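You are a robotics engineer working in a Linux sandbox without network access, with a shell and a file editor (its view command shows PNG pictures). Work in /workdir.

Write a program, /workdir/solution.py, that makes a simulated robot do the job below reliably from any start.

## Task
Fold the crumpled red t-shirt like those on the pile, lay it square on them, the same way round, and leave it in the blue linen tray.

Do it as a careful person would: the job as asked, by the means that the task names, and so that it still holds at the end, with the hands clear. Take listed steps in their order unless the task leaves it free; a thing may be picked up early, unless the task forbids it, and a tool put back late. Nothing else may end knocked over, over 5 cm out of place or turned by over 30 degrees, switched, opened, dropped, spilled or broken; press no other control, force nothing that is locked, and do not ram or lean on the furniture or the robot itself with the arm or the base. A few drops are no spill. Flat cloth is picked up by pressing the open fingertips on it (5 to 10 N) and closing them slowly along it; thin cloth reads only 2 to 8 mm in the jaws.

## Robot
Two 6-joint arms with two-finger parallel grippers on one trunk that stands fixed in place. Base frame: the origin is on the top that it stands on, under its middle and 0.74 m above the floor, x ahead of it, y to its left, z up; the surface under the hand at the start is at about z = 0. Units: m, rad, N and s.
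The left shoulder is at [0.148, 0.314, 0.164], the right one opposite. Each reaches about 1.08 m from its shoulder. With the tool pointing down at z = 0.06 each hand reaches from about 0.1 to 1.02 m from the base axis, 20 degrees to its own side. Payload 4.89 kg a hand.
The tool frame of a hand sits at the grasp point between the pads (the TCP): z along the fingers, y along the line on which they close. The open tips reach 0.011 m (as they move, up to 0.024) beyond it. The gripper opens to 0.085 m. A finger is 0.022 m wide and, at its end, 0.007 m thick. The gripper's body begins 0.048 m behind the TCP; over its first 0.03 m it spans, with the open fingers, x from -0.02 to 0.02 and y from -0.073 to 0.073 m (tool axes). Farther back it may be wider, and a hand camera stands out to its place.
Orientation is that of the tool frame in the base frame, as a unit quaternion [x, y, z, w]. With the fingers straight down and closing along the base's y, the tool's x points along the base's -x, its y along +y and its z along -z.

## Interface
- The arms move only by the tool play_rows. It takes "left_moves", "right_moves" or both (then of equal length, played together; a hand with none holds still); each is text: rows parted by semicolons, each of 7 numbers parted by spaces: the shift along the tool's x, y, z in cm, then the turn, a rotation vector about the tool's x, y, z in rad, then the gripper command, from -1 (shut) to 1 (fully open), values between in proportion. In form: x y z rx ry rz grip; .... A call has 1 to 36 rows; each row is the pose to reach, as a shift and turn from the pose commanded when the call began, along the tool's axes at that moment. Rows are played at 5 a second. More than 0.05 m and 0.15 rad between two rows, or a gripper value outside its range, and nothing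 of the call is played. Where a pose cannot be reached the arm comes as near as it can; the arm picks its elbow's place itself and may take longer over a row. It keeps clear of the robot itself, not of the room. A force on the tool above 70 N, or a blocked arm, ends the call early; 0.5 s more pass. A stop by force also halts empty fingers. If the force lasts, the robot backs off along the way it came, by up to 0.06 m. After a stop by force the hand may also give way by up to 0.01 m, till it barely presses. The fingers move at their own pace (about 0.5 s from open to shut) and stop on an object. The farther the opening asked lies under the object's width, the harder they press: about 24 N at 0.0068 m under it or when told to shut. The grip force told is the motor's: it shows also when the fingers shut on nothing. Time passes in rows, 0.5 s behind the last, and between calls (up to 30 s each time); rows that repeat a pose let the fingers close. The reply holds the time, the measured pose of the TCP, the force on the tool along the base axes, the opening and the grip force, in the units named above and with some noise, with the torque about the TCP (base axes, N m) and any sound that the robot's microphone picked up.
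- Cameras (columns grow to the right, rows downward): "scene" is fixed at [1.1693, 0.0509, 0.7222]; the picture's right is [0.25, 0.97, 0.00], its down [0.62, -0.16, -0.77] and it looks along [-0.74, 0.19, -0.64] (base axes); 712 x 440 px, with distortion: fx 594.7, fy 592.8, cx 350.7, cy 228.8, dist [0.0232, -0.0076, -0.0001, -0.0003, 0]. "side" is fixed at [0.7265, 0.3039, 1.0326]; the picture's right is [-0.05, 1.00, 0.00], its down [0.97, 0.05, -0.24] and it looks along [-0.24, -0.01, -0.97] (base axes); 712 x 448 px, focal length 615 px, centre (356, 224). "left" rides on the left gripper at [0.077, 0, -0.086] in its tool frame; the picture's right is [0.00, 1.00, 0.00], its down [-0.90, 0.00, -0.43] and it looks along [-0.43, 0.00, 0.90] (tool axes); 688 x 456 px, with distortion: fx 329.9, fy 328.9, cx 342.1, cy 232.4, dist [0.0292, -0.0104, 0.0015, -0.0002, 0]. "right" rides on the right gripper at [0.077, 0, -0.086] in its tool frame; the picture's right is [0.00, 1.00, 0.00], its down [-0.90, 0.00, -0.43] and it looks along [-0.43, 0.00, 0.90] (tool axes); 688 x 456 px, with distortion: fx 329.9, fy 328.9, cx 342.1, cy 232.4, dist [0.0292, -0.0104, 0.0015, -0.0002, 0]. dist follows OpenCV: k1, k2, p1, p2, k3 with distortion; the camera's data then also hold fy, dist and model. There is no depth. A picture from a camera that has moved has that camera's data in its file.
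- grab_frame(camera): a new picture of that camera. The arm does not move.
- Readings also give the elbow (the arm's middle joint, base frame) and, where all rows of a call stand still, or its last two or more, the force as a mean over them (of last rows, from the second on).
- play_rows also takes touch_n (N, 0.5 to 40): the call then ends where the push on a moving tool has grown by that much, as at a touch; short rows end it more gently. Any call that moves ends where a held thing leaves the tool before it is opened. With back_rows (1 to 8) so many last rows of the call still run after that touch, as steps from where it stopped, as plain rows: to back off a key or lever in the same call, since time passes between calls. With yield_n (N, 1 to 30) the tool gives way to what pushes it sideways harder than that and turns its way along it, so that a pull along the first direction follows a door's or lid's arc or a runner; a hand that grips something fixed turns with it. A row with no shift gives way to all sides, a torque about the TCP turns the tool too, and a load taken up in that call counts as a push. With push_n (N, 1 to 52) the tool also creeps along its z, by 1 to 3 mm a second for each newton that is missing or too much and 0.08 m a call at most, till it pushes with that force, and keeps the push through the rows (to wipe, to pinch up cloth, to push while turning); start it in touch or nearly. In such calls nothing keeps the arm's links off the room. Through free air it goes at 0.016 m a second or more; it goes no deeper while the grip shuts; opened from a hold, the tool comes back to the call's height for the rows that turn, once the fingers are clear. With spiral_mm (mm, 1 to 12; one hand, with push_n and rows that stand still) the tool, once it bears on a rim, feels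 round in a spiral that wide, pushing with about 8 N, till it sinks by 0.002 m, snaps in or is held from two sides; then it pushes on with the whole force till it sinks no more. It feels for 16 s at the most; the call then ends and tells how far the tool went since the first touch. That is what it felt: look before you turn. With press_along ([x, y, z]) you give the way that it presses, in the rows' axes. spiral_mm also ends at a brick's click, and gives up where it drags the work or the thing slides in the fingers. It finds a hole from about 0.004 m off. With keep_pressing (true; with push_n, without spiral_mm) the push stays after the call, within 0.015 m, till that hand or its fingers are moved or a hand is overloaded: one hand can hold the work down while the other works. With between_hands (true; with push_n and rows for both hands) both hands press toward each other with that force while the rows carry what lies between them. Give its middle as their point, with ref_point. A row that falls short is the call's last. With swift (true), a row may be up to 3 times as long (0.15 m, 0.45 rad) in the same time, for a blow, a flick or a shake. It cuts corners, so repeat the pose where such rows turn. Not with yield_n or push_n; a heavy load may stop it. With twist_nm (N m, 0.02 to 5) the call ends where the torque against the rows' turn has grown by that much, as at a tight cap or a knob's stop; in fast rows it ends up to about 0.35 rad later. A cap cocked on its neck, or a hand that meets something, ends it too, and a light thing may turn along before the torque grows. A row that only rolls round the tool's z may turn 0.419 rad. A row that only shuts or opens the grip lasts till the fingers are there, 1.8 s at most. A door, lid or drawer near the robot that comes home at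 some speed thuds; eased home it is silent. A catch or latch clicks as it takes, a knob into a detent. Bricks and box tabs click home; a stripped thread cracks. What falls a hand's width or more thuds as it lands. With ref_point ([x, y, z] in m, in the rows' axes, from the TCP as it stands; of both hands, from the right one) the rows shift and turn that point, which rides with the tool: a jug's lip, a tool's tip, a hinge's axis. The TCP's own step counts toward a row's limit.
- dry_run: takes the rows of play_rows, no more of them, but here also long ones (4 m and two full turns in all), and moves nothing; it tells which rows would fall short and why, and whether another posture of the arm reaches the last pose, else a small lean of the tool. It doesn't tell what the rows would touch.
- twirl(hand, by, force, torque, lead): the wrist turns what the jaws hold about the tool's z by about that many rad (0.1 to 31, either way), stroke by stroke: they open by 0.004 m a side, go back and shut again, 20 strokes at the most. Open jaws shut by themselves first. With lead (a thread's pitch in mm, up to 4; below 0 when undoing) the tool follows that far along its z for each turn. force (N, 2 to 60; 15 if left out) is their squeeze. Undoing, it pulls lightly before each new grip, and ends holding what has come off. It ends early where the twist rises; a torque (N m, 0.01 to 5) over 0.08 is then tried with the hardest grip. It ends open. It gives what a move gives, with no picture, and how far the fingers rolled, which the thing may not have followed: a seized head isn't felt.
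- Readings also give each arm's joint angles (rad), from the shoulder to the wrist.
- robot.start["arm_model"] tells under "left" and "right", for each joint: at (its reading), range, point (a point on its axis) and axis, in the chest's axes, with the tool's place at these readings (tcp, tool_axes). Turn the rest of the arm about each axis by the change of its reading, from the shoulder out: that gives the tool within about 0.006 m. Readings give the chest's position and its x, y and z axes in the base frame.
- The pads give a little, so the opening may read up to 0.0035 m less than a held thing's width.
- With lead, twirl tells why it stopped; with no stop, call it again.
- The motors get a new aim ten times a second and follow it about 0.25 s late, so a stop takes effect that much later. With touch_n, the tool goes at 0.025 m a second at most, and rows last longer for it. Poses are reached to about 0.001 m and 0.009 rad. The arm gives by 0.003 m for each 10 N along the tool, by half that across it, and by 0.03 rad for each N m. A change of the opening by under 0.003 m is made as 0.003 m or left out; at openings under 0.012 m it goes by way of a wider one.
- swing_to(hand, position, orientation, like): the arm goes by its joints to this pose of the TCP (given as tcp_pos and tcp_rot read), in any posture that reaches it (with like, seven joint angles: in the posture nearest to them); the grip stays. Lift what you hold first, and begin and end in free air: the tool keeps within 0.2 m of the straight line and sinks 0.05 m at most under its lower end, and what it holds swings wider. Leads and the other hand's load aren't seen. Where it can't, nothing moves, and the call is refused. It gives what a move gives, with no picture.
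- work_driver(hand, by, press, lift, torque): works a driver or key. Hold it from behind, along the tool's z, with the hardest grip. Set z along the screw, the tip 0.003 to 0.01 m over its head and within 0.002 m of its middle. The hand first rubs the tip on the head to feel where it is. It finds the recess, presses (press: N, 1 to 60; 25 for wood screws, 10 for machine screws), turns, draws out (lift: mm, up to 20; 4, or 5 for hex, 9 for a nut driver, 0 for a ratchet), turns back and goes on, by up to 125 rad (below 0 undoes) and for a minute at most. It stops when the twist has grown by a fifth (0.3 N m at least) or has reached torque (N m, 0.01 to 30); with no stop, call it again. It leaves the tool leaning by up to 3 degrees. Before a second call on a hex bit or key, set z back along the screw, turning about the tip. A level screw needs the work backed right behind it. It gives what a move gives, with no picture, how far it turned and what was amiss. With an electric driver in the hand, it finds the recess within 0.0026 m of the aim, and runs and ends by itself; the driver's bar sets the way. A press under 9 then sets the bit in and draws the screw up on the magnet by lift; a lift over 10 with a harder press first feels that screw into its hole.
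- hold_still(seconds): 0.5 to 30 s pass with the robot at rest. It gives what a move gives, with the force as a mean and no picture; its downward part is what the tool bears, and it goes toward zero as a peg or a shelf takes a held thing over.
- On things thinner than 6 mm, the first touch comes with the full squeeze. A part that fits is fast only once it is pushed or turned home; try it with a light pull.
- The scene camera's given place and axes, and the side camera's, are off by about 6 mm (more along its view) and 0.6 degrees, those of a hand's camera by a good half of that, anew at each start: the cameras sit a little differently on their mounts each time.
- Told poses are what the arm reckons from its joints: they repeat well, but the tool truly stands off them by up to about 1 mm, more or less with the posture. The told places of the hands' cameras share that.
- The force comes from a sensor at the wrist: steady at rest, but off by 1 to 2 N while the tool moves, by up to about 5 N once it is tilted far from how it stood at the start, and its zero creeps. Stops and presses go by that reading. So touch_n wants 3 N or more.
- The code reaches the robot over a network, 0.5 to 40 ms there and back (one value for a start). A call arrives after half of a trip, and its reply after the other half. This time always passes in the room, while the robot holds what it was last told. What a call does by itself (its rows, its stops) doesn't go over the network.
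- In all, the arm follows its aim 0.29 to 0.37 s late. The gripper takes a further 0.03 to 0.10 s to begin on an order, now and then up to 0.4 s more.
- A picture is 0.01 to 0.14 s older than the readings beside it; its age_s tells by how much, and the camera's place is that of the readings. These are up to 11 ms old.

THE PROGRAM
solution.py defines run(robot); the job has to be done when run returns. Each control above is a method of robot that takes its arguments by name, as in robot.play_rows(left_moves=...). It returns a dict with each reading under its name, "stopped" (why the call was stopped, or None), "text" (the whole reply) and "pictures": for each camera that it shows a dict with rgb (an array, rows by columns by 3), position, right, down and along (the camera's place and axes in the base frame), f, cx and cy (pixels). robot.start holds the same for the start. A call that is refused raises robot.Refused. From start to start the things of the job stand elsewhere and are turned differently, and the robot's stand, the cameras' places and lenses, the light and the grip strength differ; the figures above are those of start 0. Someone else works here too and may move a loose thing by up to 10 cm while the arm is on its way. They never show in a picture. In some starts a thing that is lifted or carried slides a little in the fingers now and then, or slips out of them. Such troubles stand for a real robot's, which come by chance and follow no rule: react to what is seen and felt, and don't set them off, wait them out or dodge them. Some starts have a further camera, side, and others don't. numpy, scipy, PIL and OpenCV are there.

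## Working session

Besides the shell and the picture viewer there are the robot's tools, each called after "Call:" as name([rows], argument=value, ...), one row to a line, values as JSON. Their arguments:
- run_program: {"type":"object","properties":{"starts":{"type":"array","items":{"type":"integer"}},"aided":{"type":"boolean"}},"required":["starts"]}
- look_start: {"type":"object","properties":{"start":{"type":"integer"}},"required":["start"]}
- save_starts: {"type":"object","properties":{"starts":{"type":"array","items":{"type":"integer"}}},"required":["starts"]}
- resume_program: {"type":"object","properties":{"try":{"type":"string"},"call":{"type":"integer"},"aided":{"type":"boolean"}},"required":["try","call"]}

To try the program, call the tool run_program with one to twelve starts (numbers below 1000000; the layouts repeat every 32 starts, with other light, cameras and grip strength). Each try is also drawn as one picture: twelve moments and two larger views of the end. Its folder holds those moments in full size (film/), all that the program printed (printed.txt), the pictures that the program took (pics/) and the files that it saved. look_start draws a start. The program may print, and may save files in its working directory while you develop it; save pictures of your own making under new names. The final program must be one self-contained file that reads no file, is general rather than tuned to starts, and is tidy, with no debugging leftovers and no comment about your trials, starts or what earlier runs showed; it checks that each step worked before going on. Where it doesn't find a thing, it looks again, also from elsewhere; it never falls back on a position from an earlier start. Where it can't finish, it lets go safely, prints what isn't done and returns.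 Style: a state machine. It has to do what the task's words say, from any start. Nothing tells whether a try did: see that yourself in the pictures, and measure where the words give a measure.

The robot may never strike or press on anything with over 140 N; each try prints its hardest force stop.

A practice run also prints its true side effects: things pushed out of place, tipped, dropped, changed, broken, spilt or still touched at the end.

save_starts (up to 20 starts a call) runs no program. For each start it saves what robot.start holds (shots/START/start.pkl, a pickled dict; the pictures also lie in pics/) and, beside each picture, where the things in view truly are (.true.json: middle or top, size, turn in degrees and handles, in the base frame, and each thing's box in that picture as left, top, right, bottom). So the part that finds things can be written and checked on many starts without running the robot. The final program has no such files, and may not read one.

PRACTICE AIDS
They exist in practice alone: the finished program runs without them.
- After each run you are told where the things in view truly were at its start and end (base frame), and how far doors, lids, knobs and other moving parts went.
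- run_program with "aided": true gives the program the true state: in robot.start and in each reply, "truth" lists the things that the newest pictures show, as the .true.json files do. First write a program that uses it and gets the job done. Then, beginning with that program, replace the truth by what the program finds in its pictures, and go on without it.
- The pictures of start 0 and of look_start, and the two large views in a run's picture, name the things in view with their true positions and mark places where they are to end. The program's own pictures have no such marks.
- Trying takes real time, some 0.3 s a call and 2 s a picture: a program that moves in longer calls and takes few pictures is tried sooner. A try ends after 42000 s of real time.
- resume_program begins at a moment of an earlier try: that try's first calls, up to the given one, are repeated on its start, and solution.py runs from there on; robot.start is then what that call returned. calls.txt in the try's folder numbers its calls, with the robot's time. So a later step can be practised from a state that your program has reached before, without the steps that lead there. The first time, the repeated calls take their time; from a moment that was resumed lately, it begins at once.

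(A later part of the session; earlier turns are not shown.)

```bash
cd /workdir; cat src/a_arms.py
```

```text
"""Fold the crumpled red t-shirt and lay it square on the pile in the linen tray.

The shirt is spread by holding it at two corners and drawing it over the table until it lies flat
on its face. One side is folded in and the hem is brought up to the shoulders. Lifted by the folded
side, it is then let down on the pile in a zigzag that tucks the other side under. Every state
begins with a look, and whatever goes wrong leads back to spreading.
"""
import copy
import itertools
import math
import time
from collections import namedtuple
from contextlib import suppress
from functools import partial

import cv2
import numpy as np
from scipy.optimize import minimize
from scipy.signal import detrend
from scipy.spatial.transform import Rotation

PI = math.pi


class Trouble(Exception):
    """A step did not do what it should."""


class Unseen(Trouble):
    """A thing is not in the pictures."""


class NoWay(Trouble):
    """The arms cannot make a move."""


# ---------------------------------------------------------------- plane geometry

def unit(angle):
    return np.stack([np.cos(angle), np.sin(angle)], -1)


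def bearing(vector):
    return np.arctan2(vector[..., 1], vector[..., 0])


def length(vector):
    return np.linalg.norm(vector, axis=-1)


def wrap(angle, middle=0.0):
    return (angle - middle + PI) % (2 * PI) - PI + middle


class Frame:
    """A place and heading on the table, or an array of them."""

    def __init__(self, origin, angle):
        self.origin, self.angle = np.asarray(origin, float), angle
        self.x, self.y = unit(angle), unit(angle + PI / 2)

    def world(self, points):
        points = np.asarray(points, float)
        return self.origin + points[..., :1] * self.x + points[..., 1:2] * self.y

    def local(self, points):
        offset = np.asarray(points, float)[..., :2] - self.origin
        return np.stack([(offset * self.x).sum(-1), (offset * self.y).sum(-1)], -1)

    def moved(self, shift):
        return Frame(self.world(shift), self.angle)


def headed(frame, other):
    """A frame, or the same turned half way round, whichever heads more nearly like another."""
    return Frame(frame.origin, wrap(2 * frame.angle, 2 * other.angle) / 2)


def outside_box(points, half):
    """Signed distance from a box that is centred on the origin."""
    excess = np.abs(points) - half
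    return length(np.maximum(excess, 0)) + np.minimum(excess.max(-1), 0)


# ---------------------------------------------------------------- the things of the job

TRAY_HALF = np.array([0.195, 0.16])
TRAY_RIM = 0.009
PILE_HALF = np.array([0.186, 0.143])
PILE_TOP = 0.043
COUNTER_TOP, CLUTTER_TOP = 0.125, 0.4


def off_robot(points):
    """How far points on the table are from the feet of the robot's mast and arms."""
    return np.min([length(points) - 0.05] + [length(points - base[:2]) - 0.08 for base in BASES.values()], 0)


class Room:
    """What the arms have to keep clear of. The tray's x points away from the collars."""

    def __init__(self, cameras):
        self.cameras = np.array(cameras).reshape(-1, 3)
        self.table = self.table_half = self.tray = None
        self.slack = 0.0

    def over_tray(self):
        """The same room for a hand that has to touch the tray or the pile, and come close to the counter."""
        room = copy.copy(self)
        room.tray, room.slack = None, 0.035
        return room

    def on_table(self, points):
        return -outside_box(self.table.local(points), self.table_half)

    def off_tray(self, points):
        return outside_box(self.tray.local(points), TRAY_HALF) if self.tray else np.ones(np.shape(points)[:-1])

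    def off_counter(self, points):
        """How far points are from the table's left edge, where a counter adjoins."""
        return self.table_half[1] - self.table.local(points)[..., 1]

    def free(self, points):
        """How far points lie inside the bare part of the table."""
        return np.min([self.on_table(points), self.off_tray(points), off_robot(points)], 0)

    def off_posts(self, centres):
        """How far points in space are from the robot's mast and the fixed cameras."""
        x, y, z = np.moveaxis(centres, -1, 0)
        return np.min([np.hypot(x + 0.1 * z, y) - 0.045] + [length(centres - at) - 0.07 for at in self.cameras], 0)

    def clearance(self, centres, radii):
        z = centres[..., 2]
        gaps = [z, self.off_posts(centres),
                np.hypot(np.maximum(self.off_tray(centres) + 0.012, 0), np.maximum(z - PILE_TOP, 0))]
        if self.table is not None:
            beside = self.off_counter(centres)
            gaps += [np.maximum(beside + self.slack, z - COUNTER_TOP), np.maximum(beside + 0.08, z - CLUTTER_TOP)]
        return np.min(gaps, 0) - radii


# ---------------------------------------------------------------- the arms

HANDS = ("left", "right")
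OTHER = {"left": "right", "right": "left"}
BASES = {"left": np.array([0.06, 0.42, 0.164]), "right": np.array([0.06, -0.42, 0.164])}
UP = np.array([0.0, 0.0, 1.0])
DOWN = Rotation.from_quat([0, 1, 0, 0])
FINGERTIP = 0.022
OPEN, WIDE, AJAR, NARROW, SHUT = 1.0, 0.4, 0.0, -0.45, -1.0

# A pose is the fingertips' place, the hand's heading, its lean along and across that, and the grip.
YAW, PITCH, ROLL, GRIP = 3, 4, 5, 6
ANY_LEAN = np.array([lean for lean in itertools.product(np.arange(-4, 5) * 0.3, repeat=2)
                     if math.hypot(*lean) < 1.3])
BOTH_TIPS_DOWN = np.array([(pitch, 0.0) for pitch in np.arange(-5, 6) * 0.2])

# An aim that rests has its lowest fingertip at the point's height, however the hand leans; a square one is not twisted.
Aim = namedtuple("Aim", "point yaw grip leans rests square", defaults=[ANY_LEAN, False, False])
Step = namedtuple("Step", "speed aims pause", defaults=[0.0])
Leg = namedtuple("Leg", "poses seconds")

GRIPPER = np.array([[0, 0, -0.07], [0, 0.045, -0.05], [0, -0.045, -0.05], [0.077, 0, -0.09],
                    [0, 0.02, -0.005], [0, -0.02, -0.005]])
RADII = np.repeat([0.075, 0.06, 0.065, 0.048, 0.046, 0.035, 0.028, 0.016], [2, 6, 2, 10, 6, 1, 3, 2])
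MOVING = slice(5, -2)


def attitude(poses):
    zero = np.zeros(len(poses))
    turn = Rotation.from_rotvec(np.c_[zero, zero, poses[:, YAW]])
    return turn * Rotation.from_rotvec(np.c_[poses[:, ROLL], -poses[:, PITCH], zero]) * DOWN


def fingertips(poses):
    """The two outer corners at the end of each finger, for each pose."""
    half = 0.007 + 0.02125 * (poses[:, GRIP] + 1)
    ahead = np.interp(poses[:, GRIP], [-1, 0, 0.4, 0.65, 1], [0.024, 0.022, 0.0186, 0.0158, 0.011]) - FINGERTIP
    corners = np.stack([np.c_[x + 0 * half, y * half, ahead] for y in (1, -1) for x in (0.011, -0.011)], 1)
    return poses[:, None, :3] + corners @ attitude(poses).as_matrix().transpose(0, 2, 1)


def raised(pose, rises):
    return pose + np.outer(rises, np.eye(7)[2])


def aimed(aim):
    """The poses that serve an aim, one for each of its leans."""
    count = len(aim.leans)
    poses = np.c_[np.tile([*aim.point, aim.yaw], (count, 1)), aim.leans, np.full(count, aim.grip)]
    if aim.rests:
        poses[:, 2] += aim.point[2] - fingertips(poses)[..., 2].min(1)
    return poses


def arm_shape(hand, poses):
    """Centres of the spheres that cover the arm, and its leeway at each of its limits (1 is ample)."""
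    axes = attitude(poses).as_matrix()
    along, base, inward = axes[:, :, 2], BASES[hand], 1 if hand == "right" else -1
    tcp = poses[:, :3] - FINGERTIP * along - base
    wrist = tcp - 0.242 * along
    radius = np.maximum(length(wrist[:, :2]), 0.134)
    azimuth = bearing(wrist) - inward * np.arcsin(0.1333 / radius)
    ahead = np.c_[unit(azimuth), 0 * azimuth]
    normal = np.cross(UP, ahead)
    link = np.cross(along, normal)
    spread = length(link)
    link /= spread[:, None] + 1e-9
    offset = inward * normal
    forearm = wrist - 0.0997 * link - 0.1333 * offset
    span = length(forearm)
    bend = np.arccos(np.clip((span ** 2 - 0.425 ** 2 - 0.3922 ** 2) / (2 * 0.425 * 0.3922), -1, 1))
    lift = (np.arctan2((forearm * ahead).sum(1), forearm[:, 2])
            - np.arctan2(0.3922 * np.sin(bend), 0.425 + 0.3922 * np.cos(bend)))
    elbow = 0.425 * (np.sin(lift)[:, None] * ahead + np.cos(lift)[:, None] * UP)
    roll = wrap(np.arctan2((axes[:, :, 1] * link).sum(1), -(axes[:, :, 0] * link).sum(1)), azimuth - poses[:, YAW])
    links = [(0 * offset - 0.1 * UP, 0 * offset, 2), (0.138 * offset, elbow + 0.138 * offset, 6),
             (elbow + 0.07 * offset, elbow, 2), (0.85 * elbow + 0.15 * forearm, forearm, 7),
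             (forearm + 0.045 * offset, forearm + 0.133 * offset, 3), (wrist - 0.05 * link, wrist, 2),
             (wrist + 0.04 * along, wrist + 0.15 * along, 4)]
    centres = [np.linspace(start, end, count, axis=1) for start, end, count in links]
    centres.append(tcp[:, None] + GRIPPER @ axes.transpose(0, 2, 1))
    centres = np.concatenate(centres, 1)
    itself = length(centres[:, -10:, None] - centres[:, None, :6]) - RADII[-10:, None] - RADII[:6]
    leeway = [(0.808 - span) / 0.04, (span - 0.17) / 0.08, (radius - 0.235) / 0.04, (spread - 0.3) / 0.2,
              (2.9 - np.abs(roll)) / 0.4, (itself.min((1, 2)) - 0.03) / 0.04]
    return centres + base, np.stack(leeway, 1)


def arm_gaps(left, right):
    """The least gap between every one of some shapes of the left arm and of the right one."""
    a, b = (shapes.reshape(-1, 3).astype(np.float32) for shapes in (left, right))
    distance = np.sqrt(np.maximum((a * a).sum(1)[:, None] + (b * b).sum(1) - 2 * a @ b.T, 0))
    distance = distance.reshape(len(left), len(RADII), len(right), len(RADII))
    return ((distance - RADII.astype(np.float32)).min(3) - RADII[:, None]).min(1)


def passable(rows, room):
    """Whether the arms reach, and keep clear of each other and of posts, at each of some pairs of poses."""
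    shapes, leeways = zip(*(arm_shape(hand, rows[:, k]) for k, hand in enumerate(HANDS)))
    return (np.diag(arm_gaps(*shapes)).min() > 0.005 and np.array(leeways)[..., 0].min() > -0.15
            and (room.off_posts(np.array(shapes)) - RADII).min() > -0.008)


def strain(leeway):
    return np.where(leeway < 0, np.inf, 2 * np.clip(1 - leeway, 0, 1) ** 2)


def cheapest(costs, changes):
    """Dynamic programming over a chain of choices; changes holds one matrix for each axis of a cost."""
    totals = [costs[0]]
    for cost, change in zip(costs[1:], changes):
        total = totals[-1]
        for matrix in change:
            total = (total[..., None] + matrix.reshape(len(matrix), *[1] * (total.ndim - 1), -1)).min(0)
        totals.append(total + cost)
    picks = [np.unravel_index(totals[-1].argmin(), totals[-1].shape)]
    for total, change in zip(totals[-2::-1], changes[::-1]):
        total = total + sum(np.ix_(*[matrix[:, k] for matrix, k in zip(change, picks[-1])]))
        picks.append(np.unravel_index(total.argmin(), total.shape))
    return totals[-1].min(), picks[::-1]


class Course:
    """The leans open to one hand along a chain of aims."""

    def __init__(self, hand, aims, room, extra):
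        poses = [aimed(aim) for aim in aims]
        stacked = np.vstack(poses)
        shapes, leeway = arm_shape(hand, stacked)
        gap = room.clearance(shapes[:, MOVING], RADII[MOVING]).min(1)
        cost = strain(leeway).sum(1) + 0.3 * strain(gap / 0.015) + 0.5 * length(stacked[:, PITCH:GRIP]) ** 2
        cost[0] = extra
        cuts = np.cumsum([len(p) for p in poses])[:-1]
        keep = [np.isfinite(c) for c in np.split(cost, cuts)]
        self.cost = np.inf
        if all(k.any() for k in keep):
            self.poses, self.shapes, self.costs = ([part[k] for part, k in zip(np.split(whole, cuts), keep)]
                                                   for whole in (stacked, shapes, cost))
            self.changes = [0.25 * length(a[:, None, PITCH:GRIP] - b[:, PITCH:GRIP]) ** 2
                            / (length(a[0, :3] - b[0, :3]) + 0.003) for a, b in zip(self.poses, self.poses[1:])]
            self.cost = cheapest(self.costs, [[c] for c in self.changes])[0]


class Arms:
    """Plans and plays moves of both hands."""

    def __init__(self, robot, room):
        self.robot, self.room = robot, room
        self.pose, self.holding = {}, set()
        self.skew = dict.fromkeys(HANDS, (0.0, 0.0))
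        self.read(robot.start)

    def read(self, reply):
        self.reply = reply
        for hand in HANDS:
            turn = Rotation.from_quat(reply[hand + "_tcp_rot"])
            point = np.array(reply[hand + "_tcp_pos"]) + turn.apply(FINGERTIP * UP)
            _, _, z, w = (turn * DOWN.inv()).as_quat()
            last = self.pose.get(hand, [0, 0, 0, bearing(point - BASES[hand]), 0, 0, OPEN])
            yaw = wrap(2 * math.atan2(z, w), last[YAW])
            roll, pitch, _ = (Rotation.from_rotvec(-yaw * UP) * turn * DOWN.inv()).as_rotvec()
            self.pose[hand] = np.array([*point, yaw, -pitch, roll, last[GRIP]])

    def point(self, hand):
        return self.pose[hand][:3].copy()

    def gap(self, hand):
        return self.reply[hand + "_finger_gap"]

    def lowest(self, hand):
        return fingertips(self.pose[hand][None])[0, :, 2].min()

    def backward(self, hand, distance):
        return attitude(self.pose[hand][None]).apply(-distance * UP)[0]

    def here(self, hand, shift=(0, 0, 0), grip=None):
        pose = self.pose[hand]
        return Aim(pose[:3] + shift, pose[YAW], pose[GRIP] if grip is None else grip, pose[None, PITCH:GRIP])

    def plan(self, *legs, twists=(0.0,), period=PI, loose=(), room=None):
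        """Chooses the leans for legs of steps and returns the cost and the legs to follow.

        A hand that holds nothing, or is named as loose, may have one of the twists and any number of
        periods added to its yaws. The others keep the twist that they have toward their first aim.
        """
        steps = [step for leg in legs for step in leg]
        ends = {}
        for hand in HANDS:
            pose = self.pose[hand]
            ends[hand] = [Aim(pose[:3], pose[YAW], pose[GRIP], pose[None, PITCH:GRIP])]
            for step in steps:
                ends[hand].append(step.aims.get(hand, ends[hand][-1]))
        counts = [max(math.ceil(max(length(np.subtract(aims[k + 1].point, aims[k].point)) / 0.14,
                                    3 if k == 0 else abs(aims[k + 1].yaw - aims[k].yaw) / 0.6, 1))
                      for aims in ends.values()) for k in range(len(steps))]
        bound = self.holding - set(loose)
        options = [self.courses(hand, ends[hand], counts, twists, period, hand in bound, room or self.room)
                   for hand in HANDS]
        best = (np.inf,)
        for left, right in sorted(itertools.product(*options), key=lambda pair: pair[0].cost + pair[1].cost)[:12]:
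            if left.cost + right.cost > best[0] - 1:
                break
            costs = [a[:, None] + b + 2 * strain((arm_gaps(p, q) - 0.01) / 0.05) if k else a[:, None] + b
                     for k, (a, b, p, q) in enumerate(zip(left.costs, right.costs, left.shapes, right.shapes))]
            cost, picks = cheapest(costs, list(zip(left.changes, right.changes)))
            nodes = np.array([[p[i], q[j]] for p, q, (i, j) in zip(left.poses, right.poses, picks)])
            if cost < best[0] and passable((nodes[1:] + nodes[:-1]) / 2, self.room):
                best = cost, nodes
        if len(best) == 1:
            raise NoWay("the arms cannot make the move")
        return best[0], self.timed(best[1], legs, counts)

    @staticmethod
    def courses(hand, ends, counts, twists, period, bound, room):
        moved = [aim is not ends[0] for aim in ends]
        if not any(moved):
            turns = [(0.0, 0.0, 0.0)]
        else:
            first = ends[moved.index(True)]
            if bound:
                turns = [(ends[0].yaw - first.yaw, 0.0, 0.0)]
            else:
                middle = bearing(np.asarray(first.point) - BASES[hand])
                turns = [(turn, twist, 2 * abs(twist) + 0.3 * abs(first.yaw + twist + turn - ends[0].yaw))
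                         for twist in twists for turn in np.arange(-4, 5) * period
                         if abs(first.yaw + twist + turn - middle) < 3.2]
        found = []
        for turn, twist, extra in turns:
            turned = [aim._replace(yaw=aim.yaw + turn + twist * (not aim.square),
                                   leans=aim.leans * (-1) ** round(turn / PI)) if flag else aim
                      for aim, flag in zip(ends, moved)]
            chain = turned[:1]
            for a, b, count in zip(turned, turned[1:], counts):
                far = length(np.subtract(a.point, b.point)) > 0.06 or abs(a.yaw - b.yaw) > 0.3
                for share in np.arange(1, count) / count:
                    point, yaw = (np.multiply(p, 1 - share) + np.multiply(q, share) for p, q in zip(a[:2], b[:2]))
                    chain.append(Aim(point, yaw, b.grip, np.vstack([ANY_LEAN] * int(far) + [a.leans[:1], b.leans])))
                chain.append(b)
            found.append(Course(hand, chain, room, extra))
        return [course for course in found if course.cost < np.inf]

    @staticmethod
    def timed(nodes, legs, counts):
        done, counts, result = 0, iter(counts), []
        for leg in legs:
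            poses, seconds = [nodes[done]], [0.0]
            for step in leg:
                for _ in range(next(counts)):
                    done += 1
                    change = nodes[done] - poses[-1]
                    turn = length(change[:, YAW:GRIP]).max()
                    seconds.append(max(length(change[:, :3]).max() / step.speed, turn / 1.4, 0.01))
                    poses.append(nodes[done])
                if step.pause:
                    poses.append(poses[-1])
                    seconds.append(step.pause)
            result.append(Leg(np.array(poses), np.cumsum(seconds)))
        return result

    def follow(self, leg, **options):
        count = math.ceil(leg.seconds[-1] / 0.2)
        times = np.arange(1, count + 1) / count * leg.seconds[-1]
        nodes = np.array([[self.pose[hand] for hand in HANDS], *leg.poses[1:]]).reshape(len(leg.poses), -1)
        rows = np.array([np.interp(times, leg.seconds, column) for column in nodes.T]).T.reshape(count, 2, -1)
        shapes = [arm_shape(hand, rows[:, k])[0] for k, hand in enumerate(HANDS)]
        if np.diag(arm_gaps(*shapes)).min() < -0.005:
            raise NoWay("the arms would meet")
        for first in range(0, count, 36):
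            stopped = self.play({hand: rows[first:first + 36, k] for k, hand in enumerate(HANDS)}, **options)
            if stopped:
                return stopped
        if max(length(self.point(hand) - rows[-1, k, :3]) for k, hand in enumerate(HANDS)) > 0.02:
            raise Trouble("an arm fell short")
        return None

    def go(self, *steps, **options):
        self.follow(self.plan(steps, **options)[1][0])

    def play(self, rows, **options):
        """Plays rows of poses for some hands; returns why a touch ended them, if one did."""
        for hand, poses in rows.items():
            poses = np.vstack([self.pose[hand], poses])
            turns = attitude(poses)
            tcp = poses[:, :3] - turns.apply(FINGERTIP * UP)
            back = turns[0].inv()
            table = np.c_[100 * back.apply(tcp - tcp[0]), (back * turns).as_rotvec(), poses[:, GRIP].clip(-1, 1)]
            options[hand + "_moves"] = "; ".join(" ".join(f"{v:.4f}" for v in row) for row in table[1:])
            if length(np.diff(tcp, axis=0)).max() > 0.049 or (turns[:-1].inv() * turns[1:]).magnitude().max() > 0.145:
                options["swift"] = True
        try:
            reply = self.robot.play_rows(**options)
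        except self.robot.Refused as refusal:
            raise NoWay(f"a move was refused: {refusal}") from refusal
        for hand, poses in rows.items():
            self.pose[hand] = poses[-1]
        self.read(reply)
        lost = {hand for hand in self.holding if self.gap(hand) < 0.0012}
        self.holding -= lost
        if lost:
            raise Trouble("the cloth slipped out of the " + " and the ".join(sorted(lost)) + " hand")
        if reply["stopped"] and ("touch_n" not in options or "limit" in reply["stopped"]):
            raise Trouble(reply["stopped"])
        return reply["stopped"]

    def still(self, hand, grips, rises=0.0):
        """Rows that work a hand's fingers and at most draw it back a little."""
        poses = np.tile(self.pose[hand], (len(grips), 1))
        poses[:, GRIP] = grips
        poses[:, :3] += np.outer(rises, self.backward(hand, 1))
        return poses

    def closing(self, hand, inward, press):
        """Rows that shut a resting hand while its lowest fingertip goes on pressing, and then lift it a little.

        If the way into the cloth is given, the inner finger keeps its place and the outer one sweeps up to it.
        """
        grips = np.r_[np.linspace(self.pose[hand][GRIP], -0.6, 4 + int(self.pose[hand][GRIP] > 0.2) * 2), SHUT, SHUT]
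        poses = self.still(hand, grips)
        tips = fingertips(poses)
        if inward is not None:
            inner = tips[:, (tips[0, :, :2] @ inward).argmax()]
            poses[:, :2] += inner[0, :2] - inner[:, :2]
            poses[1:-1, GRIP] = grips[:-2]
        lowest = tips[..., 2].min(1)
        poses[:, 2] += lowest[0] - lowest + np.clip(0.0003 * (self.reply[hand + "_force"][2] - press), -0.002, 0.01)
        return np.vstack([poses, raised(poses[-1], [0.006, 0.014])])

    def pinch(self, hands, inward=None, press=7):
        """Closes fingers that rest on the cloth; those that catch nothing try again, feeling for the pressure."""
        self.play({hand: self.closing(hand, inward, press) for hand in hands})
        for again in (True, False):
            self.holding |= {hand for hand in hands if self.gap(hand) > 0.0014}
            hands = [hand for hand in hands if hand not in self.holding]
            if not hands:
                return
            if again:
                self.play({hand: self.still(hand, [AJAR] * 4, [0, 0, -0.008, -0.013]) for hand in hands})
                self.play({hand: self.still(hand, [AJAR] * 3 + [SHUT]) for hand in hands}, push_n=7)
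        raise Trouble("a pinch caught no cloth")

    def release(self, hands=HANDS):
        """Opens the fingers, and draws those that are low clear."""
        self.holding = self.holding - set(hands)
        rises = np.array([0, 0.004, 0.03, 0.07, 0.11])
        if hands:
            self.play({hand: self.still(hand, [AJAR] * 5, rises * (self.point(hand)[2] < 0.2)) for hand in hands})
```

```bash
cd /workdir; cat src/b_eyes.py; cat src/dev.py
```

```text
# ---------------------------------------------------------------- seeing

CELL = 0.0025
CORNER = np.array([-0.4, -0.85])
GRID = CORNER + CELL * np.stack(np.meshgrid(np.arange(620), np.arange(760), indexing="ij"), -1).astype(np.float32)
FINGER = np.array([[x, y, z] for x in (-0.017, 0.017)
                   for y, z in [(0.038, 0.016), (0.06, 0.016), (0.03, -0.05), (0.09, -0.025), (0.09, -0.05)]])


def level(height):
    return np.dstack([GRID, np.full(GRID.shape[:2], height, np.float32)])


def project(picture, points):
    offset = points - np.float32(picture["position"])
    x, y, depth = (offset @ np.float32(picture[axis]) for axis in ("right", "down", "along"))
    x, y = x / np.maximum(depth, 1e-3), y / np.maximum(depth, 1e-3)
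    k1, k2, p1, p2, k3 = np.float32(picture.get("dist", [0] * 5))
    r2 = np.minimum(x * x + y * y, 3)
    gain = 1 + r2 * (k1 + r2 * (k2 + r2 * k3))
    x, y = (x * gain + np.clip(2 * p1 * x * y + p2 * (r2 + 2 * x * x), -0.1, 0.1),
            y * gain + np.clip(2 * p2 * x * y + p1 * (r2 + 2 * y * y), -0.1, 0.1))
    return np.stack([picture["f"] * x + picture["cx"], picture.get("fy", picture["f"]) * y + picture["cy"]], -1), depth


def sample(image, points, blank=0):
    """Values of a map of the table at points."""
    cells = ((np.asarray(points) - CORNER) / CELL).astype(np.float32)
    rows = cells.reshape(-1, cells.shape[-2] if cells.ndim > 1 else 1, 2)
    values = cv2.remap(image.astype(np.float32, copy=False), rows[..., 1], rows[..., 0], cv2.INTER_LINEAR,
                       borderValue=blank)
    return values.reshape(cells.shape[:-1])


def disc(radius):
    size = 2 * round(radius / CELL) + 1
    return cv2.getStructuringElement(cv2.MORPH_ELLIPSE, (size, size))


def morph(mask, operation, radius):
    return cv2.morphologyEx(mask.astype(np.uint8), operation, disc(radius)) > 0


def distance_to(mask):
    return cv2.distanceTransform((~mask).astype(np.uint8), cv2.DIST_L2, 5) * CELL


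def signed_distance(outline):
    """A map of how far inside an outline each place is."""
    mask = np.zeros(GRID.shape[:2], np.uint8)
    cv2.fillPoly(mask, [((outline - CORNER) / CELL)[:, ::-1].round().astype(np.int32)], 1)
    return distance_to(mask == 0) - distance_to(mask > 0)


def largest(mask):
    """The largest patch of a mask, with its holes filled."""
    patch = np.zeros(mask.shape, np.uint8)
    rings, _ = cv2.findContours(mask.astype(np.uint8), cv2.RETR_EXTERNAL, cv2.CHAIN_APPROX_NONE)
    if rings:
        cv2.drawContours(patch, [max(rings, key=cv2.contourArea)], 0, 1, -1)
    return patch > 0


def area(mask):
    return mask.sum() * CELL ** 2


def box(half):
    return np.array([[1, 1], [-1, 1], [-1, -1], [1, -1]]) * half


def inner_points(outline, step):
    """A lattice of points that fills an outline."""
    low, high = outline.min(0), outline.max(0)
    counts = np.ceil((high - low) / step)
    axes = [a + (np.arange(n) + 0.5) / n * (b - a) for a, b, n in zip(low, high, counts)]
    ring = outline.astype(np.float32)
    return np.array([p for p in itertools.product(*axes) if cv2.pointPolygonTest(ring, p, False) > 0])


def rim_points(outline, step):
    """Points all along an outline."""
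    return np.vstack([np.linspace(a, b, math.ceil(length(b - a) / step), endpoint=False)
                      for a, b in zip(outline, np.roll(outline, -1, 0))])


def cover_points(outline):
    return np.vstack([inner_points(outline, 0.07), rim_points(outline, 0.05)])


def fit(points, evidence, guesses, blur=0.006):
    """The frame, at or near one of the guesses, in which the points gather the most evidence."""
    coarse, fine = (cv2.GaussianBlur(evidence.astype(np.float32), (0, 0), width / CELL) for width in (0.02, blur))

    def descend(image, start, reach):
        return minimize(lambda p: -sample(image, Frame(p[:2], p[2]).world(points)).mean(), start, method="Nelder-Mead",
                        options=dict(initial_simplex=start + reach * np.diag([1, 1, 3, 0])[:, :3],
                                     xatol=reach / 30, fatol=1, maxfev=150))

    rough = sorted((descend(coarse, np.r_[g.origin, g.angle], 0.04) for g in guesses), key=lambda r: r.fun)
    best = min((descend(fine, r.x, 0.012) for r in rough[:3]), key=lambda r: r.fun)
    return Frame(best.x[:2], best.x[2])


class View:
    """A hand camera's picture in colours relative to the table's, and the part that the robot leaves clear."""

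    def __init__(self, picture, hand, arms):
        across, down = arms.skew[hand]
        self.picture = picture = {**picture, "cx": picture["cx"] + across, "cy": picture["cy"] + down}
        rgb = cv2.GaussianBlur(picture["rgb"].astype(np.float32), (0, 0), 0.7)
        clear = np.ones(rgb.shape[:2], np.uint8)
        for arm in HANDS:
            spheres = arm_shape(arm, arms.pose[arm][None])[0][0][:-10 if arm == hand else None]
            pixels, depth = project(picture, spheres)
            for (u, v), z, radius in zip(pixels, depth, RADII):
                if z > 0.07:
                    stretch = math.hypot(picture["f"], u - picture["cx"], v - picture["cy"])
                    if stretch < 2.2 * picture["f"]:
                        cv2.circle(clear, (int(u), int(v)), int(stretch * (radius + 0.012) / z), 0, -1)
        turn = attitude(arms.pose[hand][None])[0]
        for side in (1, -1):
            corners = arms.point(hand) + turn.apply(FINGER * [1, side, 1] - FINGERTIP * UP)
            cv2.fillConvexPoly(clear, cv2.convexHull(project(picture, corners)[0].astype(np.int32)), 0)
        pixels = rgb[clear > 0][::7]
        low, high = np.percentile(pixels.min(1), [80, 95])
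        white = pixels[(pixels.min(1) >= low) & (pixels.min(1) <= high)].mean(0)
        self.layers = np.dstack([rgb / white, clear]).astype(np.float32)

    def from_above(self, height):
        pixels, depth = project(self.picture, level(height))
        layers = cv2.remap(self.layers, pixels.astype(np.float32), None, cv2.INTER_LINEAR)
        return layers[..., :3], (layers[..., 3] > 0.99) & (depth > 0.05)


def picture_skew(views):
    """The shift in pixels that makes two views agree which one camera took from one place, turned either way."""
    both = morph(views[0].from_above(0.0)[1] & views[1].from_above(0.0)[1], cv2.MORPH_ERODE, 0.03)[::2, ::2]
    pixels = [project(view.picture, level(0.0)[::2, ::2])[0].astype(np.float32) for view in views]

    def mismatch(shift):
        one, other = (cv2.remap(view.layers, where + np.float32(shift), None, cv2.INTER_LINEAR)
                      for view, where in zip(views, pixels))
        return np.abs(one - other)[both].sum() + shift @ shift

    shift = minimize(mismatch, [0, 0], method="Nelder-Mead",
                     options=dict(initial_simplex=[[0, 0], [2, 0], [0, 2]], xatol=0.1, fatol=np.inf)).x
    return shift * (length(shift) < 10)


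class Plan:
    """What some views show of a level plane, as maps."""

    def __init__(self, views, height):
        shape = GRID.shape[:2]
        self.seen, self.blue, self.yellow, unlike = (np.zeros(shape, bool) for _ in range(4))
        self.light, self.tone = np.zeros((2, *shape), np.float32)
        for view in views:
            colour, clear = view.from_above(height)
            r, g, b = np.moveaxis(colour, -1, 0)
            self.seen |= clear
            self.blue |= clear & (b - r > 0.35 * b + 0.03) & (b > 1.2 * g)
            yellow = clear & (r - b > 0.4 * r + 0.1) & (g > 0.68 * r)
            self.yellow |= yellow
            unlike |= clear & ~yellow & (r - (g + b) / 2 < 0.22 * r + 0.015)
            self.light = np.maximum(self.light, colour.min(-1) * clear)
            self.tone = np.maximum(self.tone, r * clear)
        self.red = morph(self.seen & ~unlike, cv2.MORPH_OPEN, 0.003)
        self.yellow = morph(self.yellow, cv2.MORPH_OPEN, 0.005)


def find_tray(views, last=None):
    """The tray's frame: blue along its rim, red inside and nothing of either around it."""
    plan = Plan(views, TRAY_RIM)
    rim = plan.blue & (distance_to(plan.red) < 0.04) & (distance_to(plan.light > 0.6) < 0.04)
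    patch = largest(morph(rim, cv2.MORPH_DILATE, 0.04)) & rim
    if area(patch) < (0.003 if last is None else 0.0002):
        raise Unseen("the tray is not in sight")
    near = np.minimum(distance_to(patch), distance_to(plan.yellow & (distance_to(patch) < 0.25))) < 0.2
    if last is not None:
        near |= outside_box(last.local(GRID), TRAY_HALF) < 0.02
    pile = plan.red & near
    evidence = 2.0 * (plan.blue | plan.yellow) + 0.3 * pile - (plan.seen & ~plan.blue & ~pile)
    guesses = [Frame(GRID[mask].mean(0), angle) for mask in (patch, pile, plan.yellow & near) if mask.any()
               for angle in np.arange(4) * PI / 4]
    if last is not None:
        guesses = [last] + [guess for guess in guesses if length(guess.origin - last.origin) < 0.13]
    tray = fit(inner_points(box(TRAY_HALF), 0.008), evidence, guesses, 0.004)
    return tray, sample(plan.seen, tray.world(inner_points(box(TRAY_HALF + 0.02), 0.02))).mean()


def tray_strays(views, room):
    """Whether the tray's rim shows beside the place where it was last seen."""
    beside = np.abs(room.off_tray(GRID) - 0.075) < 0.055
    return area(Plan(views, TRAY_RIM).blue & beside & (room.free(GRID) > 0.01)) > 0.0006


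def find_pile(views, tray):
    """The frame of the pile's top shirt, whose x points away from the collar."""
    plan = Plan(views, PILE_TOP)
    top = largest(plan.red & (outside_box(tray.local(GRID), TRAY_HALF) < 0.02))
    points = inner_points(PILE_OUTLINE, 0.006)
    return fit(points, 2.0 * top - plan.seen, [tray, Frame(tray.origin, tray.angle + PI)], 0.004)


def packet_flaws(views, pile):
    """How the shirt on the pile differs from those under it, each as a share of what is allowed."""
    plan = Plan(views, PILE_TOP + 0.012)
    local = pile.local(GRID)
    outside = outside_box(local, PILE_HALF)
    top = largest(morph(plan.red & (outside < 0.06), cv2.MORPH_OPEN, 0.005))
    mark = plan.yellow & top
    if not 0.6 < area(mark) / PRINT_AREA < 1.4:
        return {"its print is hidden": np.inf}
    along, across = np.abs(local[mark].mean(0) - PILE_PRINT)
    plain = morph(plan.red & ~plan.yellow & (plan.light < 0.4), cv2.MORPH_ERODE, 0.012)
    plain &= signed_distance(pile.world(PILE_OUTLINE)) > 0.035
    furrows = plain & (plan.tone < 0.75 * cv2.morphologyEx(plan.tone, cv2.MORPH_CLOSE, disc(0.01)))
    return {"it sticks out": outside[top].max() / 0.019, "it is rumpled": area(furrows) / 0.00027,
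            "it is off the middle": across / 0.026, "it is too far along": along / 0.028}


def find_table(views, tray):
    """The table's frame and half size, from the straight lines where its pale top ends."""
    plan = Plan(views, 0.0)
    light = cv2.GaussianBlur(plan.light, (0, 0), 1.5)
    slope = np.dstack(np.gradient(light))
    plain = morph(plan.seen & ~plan.red & ~plan.blue, cv2.MORPH_ERODE, 0.012)
    edge = plain & (length(slope) > 0.022) & (light > 0.5) & (outside_box(tray.local(GRID), TRAY_HALF) > 0.005)
    points, outward, weight = GRID[edge], bearing(-slope[edge]), length(slope[edge])
    pale = GRID[largest(morph(light > 0.65, cv2.MORPH_OPEN, 0.02))]
    best = (-1,)
    for angle in tray.angle + np.arange(-0.3, 0.3, 0.01):
        score, limits = 0, []
        for normal in angle + np.arange(4) * PI / 2:
            facing = np.abs(wrap(outward - normal)) < 0.35
            least = max(tray.origin @ unit(normal) + 0.14, *(base[:2] @ unit(normal) + 0.04 for base in BASES.values()))
            votes, bins = np.histogram(points[facing] @ unit(normal), np.arange(least, 1.2, 0.004),
                                       weights=weight[facing])
            votes = np.convolve(votes, [1, 2, 1], "same")
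            score += votes.max()
            limits.append(bins[votes.argmax()] + 0.002 if votes.max() > 15 else None)
        best = max(best, (score, angle, limits))
    _, angle, limits = best
    far, left, near, right = (limit or np.percentile(pale @ unit(angle + k * PI / 2), 99.5)
                              for k, limit in enumerate(limits))
    return Frame([0, 0], angle).moved([(far - near) / 2, (left - right) / 2]), np.array([far + near, left + right]) / 2


def symmetric(half):
    return np.vstack([half, np.flip(half, 0) * [1, -1]])


# The flat shirt: x from the hem toward the collar, y to the left of that.
HALF_OUTLINE = np.array([(0, 0.233), (0.406, 0.24), (0.387, 0.292), (0.503, 0.375), (0.603, 0.208), (0.65, 0.075),
                         (0.632, 0.03)])
OUTLINE = symmetric(HALF_OUTLINE)
COVER = cover_points(OUTLINE)
INSIDE = signed_distance(OUTLINE)
SHIRT_LENGTH, SHOULDER, SIDE_FOLD = OUTLINE[:, 0].max(), 0.63, 0.122
PILE_OUTLINE = symmetric(np.array([PILE_HALF, (-0.15, 0.143), (-0.186, 0.073), (-0.172, 0.03)]))
# The points to take the shirt by, by kind and side: the place and the way that it faces.
CORNERS = {(kind, side): (place * np.array([1, side]), side * way) for side in (1, -1) for kind, place, way in
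           [("hem", HALF_OUTLINE[0], 0.75 * PI), ("sleeve", HALF_OUTLINE[3], 0.435 * PI),
            ("shoulder", (0.585, 0.238), 0.54)]}
BODY_RIM = np.array([(x, y) for x, y in rim_points(OUTLINE, 0.05) if x < 0.37 or abs(y) < 0.17])
PRINT, PILE_PRINT, PRINT_AREA = np.array([0.465, 0.0]), np.array([0.012, 0.0]), 0.0028
COLLAR = np.array([0.636, 0.0])
INSET = 0.02
HOLDS = [place - INSET * unit(bearing(place - COVER.mean(0))) for place in rim_points(OUTLINE, 0.035)]


def folded_outline(side, hem):
    """The outline with one side folded in, from the collar to a line across the body."""
    rest = OUTLINE[5:] * [1, side]
    rest[-1, 0] = hem
    return np.vstack([[(hem, side * SIDE_FOLD), (SHOULDER, side * SIDE_FOLD)], rest])


def fallen(outline, side):
    """An outline whose sleeve on one side has fallen over."""
    return outline[side * outline[:, 1] < 0.25]


def grasp_place(corner):
    place, way = CORNERS[corner]
    return place - INSET * unit(way)


class Cloth:
    """The loose shirt as it lies on the table."""

    def __init__(self, views, room):
        plan = Plan(views, 0.006)
        self.bare = (room.on_table(GRID) > 0.005) & (room.off_tray(GRID) > 0.01)
        self.known = plan.seen & self.bare
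        red = morph(plan.red & (room.on_table(GRID) > -0.02) & (room.off_tray(GRID) > 0.01), cv2.MORPH_CLOSE, 0.003)
        self.mask = largest(red)
        self.area = area(self.mask)
        if self.area < 0.004:
            raise Unseen("the shirt is not in sight")
        self.print = plan.yellow & self.mask
        self.face_up = area(self.print) > 0.0004
        self.pale = GRID[morph(self.mask, cv2.MORPH_ERODE, 0.04) & ~plan.red & (plan.light > 0.45)]
        self.centre = GRID[self.mask].mean(0)
        self.clear = self.known & ~self.mask
        self.hidden = area(morph(self.mask, cv2.MORPH_DILATE, 0.01) & self.bare & ~plan.seen)
        rim = self.mask & ~morph(self.mask, cv2.MORPH_ERODE, CELL) & (distance_to(self.clear) < 0.006)
        self.rim = GRID[rim].astype(float)
< truncated lines 312-381 >
...p_end(ends, length(ends - point).argmin())
        return grasps

    def grasp_end(self, ends, k):
        """A place for the fingers on one of the two ends that the shirt was laid down by, even over the pile."""
        return self.grasp_near(ends[k], bearing(ends[k] - ends[1 - k]), 0.09) if sample(self.bare, ends[k]) else ends[k]

    def apex(self, ends):
        """A place for the fingers where the cloth reaches farthest from the line between two ends."""
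        line = Frame(ends[0], bearing(ends[1] - ends[0]))
        way = line.angle + PI / 2 * np.sign(line.local(self.centre)[1])
        return self.grasp_near(self.rim[(self.rim @ unit(way)).argmax()], way)

    def grasp_near(self, place, way, radius=0.06):
        """A place for the fingers just inside the cloth's point that sticks out that way near a place."""
        near = self.rim[length(self.rim - place) < radius]
        if not len(near):
            return None
        tip = near[((near - place) @ unit(way) - 0.25 * length(near - place)).argmax()]
        inward = GRID[self.mask & (length(GRID - tip) < 0.04)].mean(0) - tip
        return tip + INSET * inward / length(inward)

    def corners(self, frame):
        """Places for the fingers on those corners of the flat shirt that lie on the bare table."""
        beyond = distance_to(self.bare)
        return {name: self.grasp_near(frame.world(place), frame.angle + way, 0.12)
                for name, (place, way) in CORNERS.items() if sample(beyond, frame.world(place)) < 0.045}

    def tips(self):
        """Points of the outline with the way that they point, those that stick out the most first."""
        core = morph(self.mask, cv2.MORPH_OPEN, 0.0225)
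        height = sample(distance_to(core if core.any() else self.mask) * (distance_to(self.print) > 0.06), self.rim)
        found = []
        for k in np.argsort(-height):
            if all(length(self.rim[k] - place) > 0.06 for place, _ in found):
                inward = GRID[self.mask & (length(GRID - self.rim[k]) < 0.04)].mean(0) - self.rim[k]
                found.append((self.rim[k], bearing(-inward)))
            if len(found) == 6:
                break
        return found

    def edge(self, frame, start, way):
        """How far a strip of the cloth goes from a point of a frame along a direction of it."""
        along = np.arange(0, 0.5, CELL / 2)
        across = np.array([-way[1], way[0]]) * np.linspace(-0.015, 0.015, 5)[:, None, None]
        inside = sample(self.mask, frame.world(np.add(start, along[:, None] * way + across))) > 0.5
        return np.median(along[inside.argmin(1)])

    def shows_front(self, frame):
        """Whether the print shows, or some of the letters under it."""
        return self.face_up or (length(self.pale - frame.world(PRINT)) < 0.16).sum() * CELL ** 2 > 0.00015

    def collar(self, frame):
        """How far the collar's middle lies beside a frame's x; without bound if the rim does not show it."""
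        along, across, half = np.arange(0.5, 0.72, CELL / 2), np.arange(-80, 81) * CELL, 44
        inside = sample(self.mask, frame.world(np.stack(np.meshgrid(along, across), -1))) > 0.5
        tops = np.lib.stride_tricks.sliding_window_view(along[inside.argmin(1)], 2 * half + 1)
        shape = np.interp(np.abs(np.arange(-half, half + 1)) * CELL, *HALF_OUTLINE[:3:-1, ::-1].T)
        misfit = np.abs(detrend(tops - shape)).mean(1)
        return across[half + misfit.argmin()] if misfit.min() < 0.0065 else np.inf

    def straightened(self, frame, side):
        """The frame, turned about the collar, in which one side of the flat shirt is as far out as it should be."""
        excess = self.edge(frame, (0.3, 0), (0, side)) - HALF_OUTLINE[0, 1]
        return Frame(frame.world(COLLAR), frame.angle - side * math.atan2(excess, COLLAR[0] - 0.3)).moved(-COLLAR)

    def squared(self, frame, side, stations, turn=0.3):
        """The frame, turned from a given one by so much at most, that fits the side's crease and the collar's top."""
        edges = [self.edge(frame, (x, 0), (0, side)) for x in stations]
        slope = np.clip(np.polyfit(stations, edges, 1)[0], -turn, turn)
        width = np.median(edges - slope * np.array(stations))
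        frame = Frame(frame.world([0, side * (width - SIDE_FOLD)]), frame.angle + side * math.atan(slope))
        top = 0.55 + max(self.edge(frame, (0.55, y), (1, 0)) for y in (0.08, 0.06, -0.06, -0.08))
        return frame.moved([top - SHIRT_LENGTH, 0])


# ================================================================ development wrapper
import time as _time, pickle as _pickle, os as _os, traceback as _tb
DEV = dict(stop=None, resume=None, max_miss=1, states=30)
class _Log:
    f=None; n=0; t0=_time.time(); dir='.'; robot=None; calls=0; clock=0
def _say(*a):
    m=' '.join(str(x) for x in a)
    if _Log.f is None: _Log.f=open(_Log.dir+'/log.txt','a')
    _Log.f.write(f'{_time.time()-_Log.t0:5.0f}s t={_Log.clock:5.1f} #{_Log.calls} {m}\n'); _Log.f.flush()
def _r(v,n=3): return np.round(np.asarray(v,float),n).tolist()
def _fr(f): return f'({f.origin[0]:.3f},{f.origin[1]:.3f},{math.degrees(f.angle):.1f})'
class _Spy:
    def __init__(s,r): s.r=r; s.start=r.start; s.Refused=r.Refused
    def __getattr__(s,name):
        def call(**k):
            o=getattr(s.r,name)(**k); _Log.calls+=1; _Log.clock=o.get('clock',_Log.clock)
            if name!='grab_frame':
                m=name[:4]+' '+','.join(a for a in k if 'moves' not in a and a!='swift')
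                for h in HANDS: m+=f" | {_r(o[h+'_tcp_pos'])} F{_r(o[h+'_force'],1)} g{o[h+'_finger_gap']}"
                if o['stopped']: m+=' STOP '+o['stopped'][:80]
                for l in o['text'].split('\n'):
                    if 'reach' in l or 'sound' in l or 'heard' in l: m+='\n      ! '+l[:220]
                _say(' ',m)
                if DEV.get('film') and name=='play_rows' and min(o['left_finger_gap'],o['right_finger_gap'])<0.02 and 'push_n' not in k:
                    f=s.r.grab_frame(camera='scene'); _Log.calls+=1; cv2.imwrite(f"{_Log.dir}/c{_Log.calls:03d}_{_last.get('state','')}.jpg",(255*(f['pictures']['scene']['rgb'][:,:,::-1]/255.)**0.7).astype(np.uint8),[1,85])
            for t in o.get('truth',None) or []:
                if name=='grab_frame' and t['name']=='red staff t-shirt': _last['truth']=t
                if name=='grab_frame' and t['name']=='red staff t-shirt' and 'neck' in t and t['neck']!=getattr(s,'neck',0): s.neck=t['neck']; _say('    truth open',t['lies_open'],'neck',t['neck'],'own',t['own_corners'],'top',t['top_z']); _last.get('state')=='check' and _say('    TRUTH',[x for x in o['truth'] if 'shirt' in x['name']])
            return o
        return call
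def _px(p): return ((np.asarray(p)[...,:2]-CORNER)/CELL)[...,::-1].round().astype(np.int32)
_last={}
def _show(tag,views=None,z=0.006,lines=(),dots=(),mask=None):
    views=views or _last['views']; im=np.zeros((*GRID.shape[:2],3),np.float32); n=np.zeros(GRID.shape[:2],np.float32)
    for v in views: c,k=v.from_above(z); im+=c*k[...,None]; n+=k
    im=(np.clip(im/np.maximum(n,1)[...,None]*0.9,0,1)**0.75*255).astype(np.uint8)
    if mask is not None: cv2.drawContours(im,cv2.findContours(mask.astype(np.uint8),0,1)[0],-1,(255,255,0),1)
    for l in lines: cv2.polylines(im,[_px(l)],True,(0,255,255),1)
    for d in dots:
        if d is not None: cv2.circle(im,tuple(map(int,_px(d))),3,(0,255,0),-1)
    im=np.ascontiguousarray(im[::-1,::-1][70:520,100:660]); cv2.putText(im,tag,(4,16),0,0.55,(255,128,0),2); _Log.n+=1
    cv2.imwrite(f'{_Log.dir}/d{_Log.n:02d}_{tag.split()[0]}.jpg',im[:,:,::-1],[1,88])
def _wrap(owner,name,after):
    f=getattr(owner,name) if not isinstance(owner,dict) else owner[name]
    def g(*a,**k):
        o=f(*a,**k); after(o,*a,**k); return o
    g.__name__=name
    if isinstance(owner,dict): owner[name]=g
    else: setattr(owner,name,g)
def _cloth(o,s,views,room): _last.update(views=list(views),cloth=s,room=room,lines=[],dots=[],tag=''); _say(f'  cloth area {s.area:.3f} hidden {s.hidden:.4f} up {s.face_up} pale {len(s.pale)} at {_r(s.centre)}')
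def _match(o,s,outline,angles): _last['lines'].append(o[0].world(outline[0])); _last['tag']+=f' {o[1]:.2f}'; _say(f'  match {_fr(o[0])} iou {o[1]:.3f}')
def _laid(o,s,ends,*a): _last['dots']+=list(o.values()); _say('  as_laid',{k:v is not None and _r(v) for k,v in o.items()})
def _flush(tag):
    if _last.get('cloth') is not None and _last.get('tag') is not None:
        r=_last['room']; _show(tag+_last['tag'],lines=_last['lines']+[r.table.world(box(r.table_half)),r.tray.world(box(TRAY_HALF))],dots=_last['dots'],mask=_last['cloth'].mask); _last['tag']=None
def _pinch(s,hands,*a,**k):
    if _last.get('dots') is not None: _last['dots']+=[s.point(h) for h in hands]
    _flush(_last.get('state','')); return _pinch0(s,hands,*a,**k)
_pinch0=Arms.pinch; Arms.pinch=_pinch
_c0=Cloth.__init__
def _c1(s,*a): _flush(_last.get('state','')) if _last.get('lines') else None; _c0(s,*a); _cloth(None,s,*a)
Cloth.__init__=_c1
def _tagged(f):
    def g(*a,**k):
        if _last.get('tag') is None: _last['tag']=''
        return f(*a,**k)
    return g
def _dbl(o,s,ends):
    _say(f'  doubled iou {o[0]:.3f} pleats {o[3]:.3f}')
    if o[1] is not None: _last['tag']+=f' d{o[0]:.2f}'; q=o[1].local(np.vstack([np.linspace(a,b,8) for a,b in zip(OUTLINE,np.roll(OUTLINE,-1,0))])); q[:,1]=np.maximum(abs(q[:,1])-o[3],0); _last['lines']=[o[2].world(q)]
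_wrap(Cloth,'doubled',_tagged(_dbl)); _wrap(Cloth,'match',_tagged(_match)); _wrap(Cloth,'as_laid',_laid)
_wrap(Cloth,'align',_tagged(lambda o,s,f,an,p:(_last['lines'].append(o[0].world(p)),_say(f'  align {_fr(o[0])} mm',np.nan_to_num(o[1]*1000,nan=-1).round().astype(int).tolist())))); _wrap(Cloth,'edge',lambda o,s,f,p,w:_say(f'  edge from {_r(p)} way {w}: {o:.3f}'))
_wrap(Cloth,'squared',_tagged(lambda o,s,f,sd,st,*a:(_last['lines'].append(o.world(folded_outline(sd,0 if st[0]<0.2 else WAIST))),_say(f'  squared {_fr(o)} side {sd}'))))
_wrap(Cloth,'collar',lambda o,s,f:_say(f'  collar {o:.3f}')); _wrap(Cloth,'straightened',lambda o,s,f,sd:_say(f'  straight {_fr(o)} side {sd}')); _wrap(globals(),'packet_flaws',lambda o,v,p:_say('  flaws',{k:round(float(x),2) for k,x in o.items()})); _wrap(globals(),'tray_strays',lambda o,v,r:o and _say('  TRAY STRAYS'))
_wrap(globals(),'picture_skew',lambda o,v:_say('  skew',_r(o,2),[_r(x.picture['position']) for x in v]))
_wrap(globals(),'find_tray',lambda o,v,*a:_say('  tray',_fr(o[0]),f'seen {o[1]:.2f}'))
_wrap(globals(),'find_pile',lambda o,v,t:(_say('  pile',_fr(o)),_show('pile',v,PILE_TOP,[o.world(PILE_OUTLINE)])))
_wrap(globals(),'find_table',lambda o,v,t:(_say('  table',_fr(o[0]),_r(o[1])),_show('table',v,0,[o[0].world(box(o[1])),t.world(box(TRAY_HALF))])))
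def _looked(o,*a,**k):
    _last.update(seen=o)
    if DEV.get('raw') and _last.get('state')=='take_far_end': cv2.imwrite(f"{_Log.dir}/r{_Log.calls:03d}_far.jpg",(o[0].picture['rgb'][:,:,::-1]*(0.6+0.4*o[0].layers[...,3:])).astype(np.uint8))
    if DEV.get('raw') and _last.get('state') in('calibrate','survey','fold_hem','measure','check','finish','fetch_tray'):
        for i,v in enumerate(o):
            n=f"{_Log.dir}/r{_Log.calls:03d}_{_last['state']}{i}"; cv2.imwrite(n+'.jpg',v.picture['rgb'][:,:,::-1],[1,95]); _pickle.dump(({k:x for k,x in v.picture.items() if k!='rgb'},cv2.imencode('.png',v.layers[...,3].astype(np.uint8))[1]),open(n+'.pkl','wb'))
_wrap(Job,'look',_looked)
_lb0=Job.left_behind
def _lb(s):
    _last['truth']=None; _V=View.__init__; got=[]
    def v(o,*a): _V(o,*a); got.append(o)
    View.__init__=v; r=_lb0(s); View.__init__=_V; spot=s.shirt.world(box([0.04,0.02])+[0.56,s.side*0.11])
    _show('peel',got,0.006,[spot,s.shirt.world(folded_outline(s.side,WAIST))]); n=f"{_Log.dir}/r{_Log.calls:03d}_peel0"; cv2.imwrite(n+'.jpg',got[0].picture['rgb'][:,:,::-1],[1,95])
    _pickle.dump(({k:x for k,x in got[0].picture.items() if k!='rgb'},cv2.imencode('.png',got[0].layers[...,3].astype(np.uint8))[1]),open(n+'.pkl','wb'))
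    t=_last['truth']; _say('  left_behind',r,'scoop',BITE,TILT,SWEEP,'truth',t and t.get('neck'))
    if r and DEV.get('scoops'): globals().update(zip(('BITE','TILT','SWEEP'),DEV['scoops'][s.scoops%len(DEV['scoops'])]))
    return r
Job.left_behind=_lb
def print(*a):
    import sys; e=sys.exc_info()[1]; _say('TROUBLE',*a)
    if e is not None and not isinstance(e,Trouble): _say(_tb.format_exc())
def run(robot):
    robot=_Spy(robot); job=Job(robot); state=job.calibrate
    if DEV['resume']:
        c=np.array(robot.start['left_tcp_pos']+robot.start['right_tcp_pos']); import glob
        S=[_pickle.load(open(f,'rb')) for p in DEV['resume'] for f in glob.glob(p)]; S=min(S,key=lambda d:np.abs(d['at']-c).max())
        F=lambda v:Frame(*v[1:]) if isinstance(v,tuple) and len(v)==3 and isinstance(v[0],str) and v[0]=='F' else v
        job.__dict__.update({k:F(v) for k,v in S['job'].items()}); job.room.__dict__.update({k:F(v) for k,v in S['room'].items()})
        job.packet=job.packet and Packet(*(*job.packet,0.0)[:4]); job.arms.pose=S['pose']; job.arms.holding=S['holding']; job.arms.skew=S.get('skew',job.arms.skew); job.arms.read(robot.start); job.restart=job.make_room; state=getattr(job,S['state']); _Log.calls=S['calls']
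        if S['cloth']: job.cloth=Cloth.__new__(Cloth); job.cloth.__dict__.update(S['cloth']); job.cloth.evidence=1.0*job.cloth.mask-job.cloth.clear
    DEV.get('setup',lambda j:None)(job); seen=set()
    for _ in range(DEV['states']):
        name=state.__name__; _say('STATE',name); _last['state']=name
        P=lambda d:{k:('F',v.origin,v.angle) if isinstance(v,Frame) else tuple(v) if isinstance(v,Packet) else v for k,v in d.items() if k not in('robot','room','arms','cloth','finals','option','restart','tried')}
        o=job.arms.reply
        _pickle.dump(dict(at=np.array(list(o['left_tcp_pos'])+list(o['right_tcp_pos'])),job=P(job.__dict__),room=P(job.room.__dict__),pose=job.arms.pose,holding=job.arms.holding,skew=job.arms.skew,state=name,calls=_Log.calls,
                          cloth=job.cloth and {k:v for k,v in job.cloth.__dict__.items() if k!='evidence'}),open(f'{_Log.dir}/s{_Log.calls:03d}_{name}.pkl','wb'))
        if name==DEV['stop'] or _Log.clock>DEV.get('tmax',1e9) and name in('pull_out','trail','spread','recover'): break
        if name==DEV.get('stop2') and name in seen: break
        if DEV.get('once') and (job.drapes and name=='pull_out' or _Log.clock>DEV['once'] and name in('pull_out','trail','spread')): break
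        seen.add(name); m=job.misses; state=job.step(state)
        if name=='check':
            _show('check',_last['seen'],0.06,[job.pile.world(PILE_OUTLINE)])
            if DEV.get('redo') and state==job.finish and DEV['redo'](job,robot): job.undone['folded']='x'; job.restart=job.make_room; state=job.take_back; DEV.update(redo=None,stop='pull_out')
        if state is None or job.misses>DEV['max_miss']: break
    _flush('end'); _say('END'); _Log.f.close(); _Log.f=None
```

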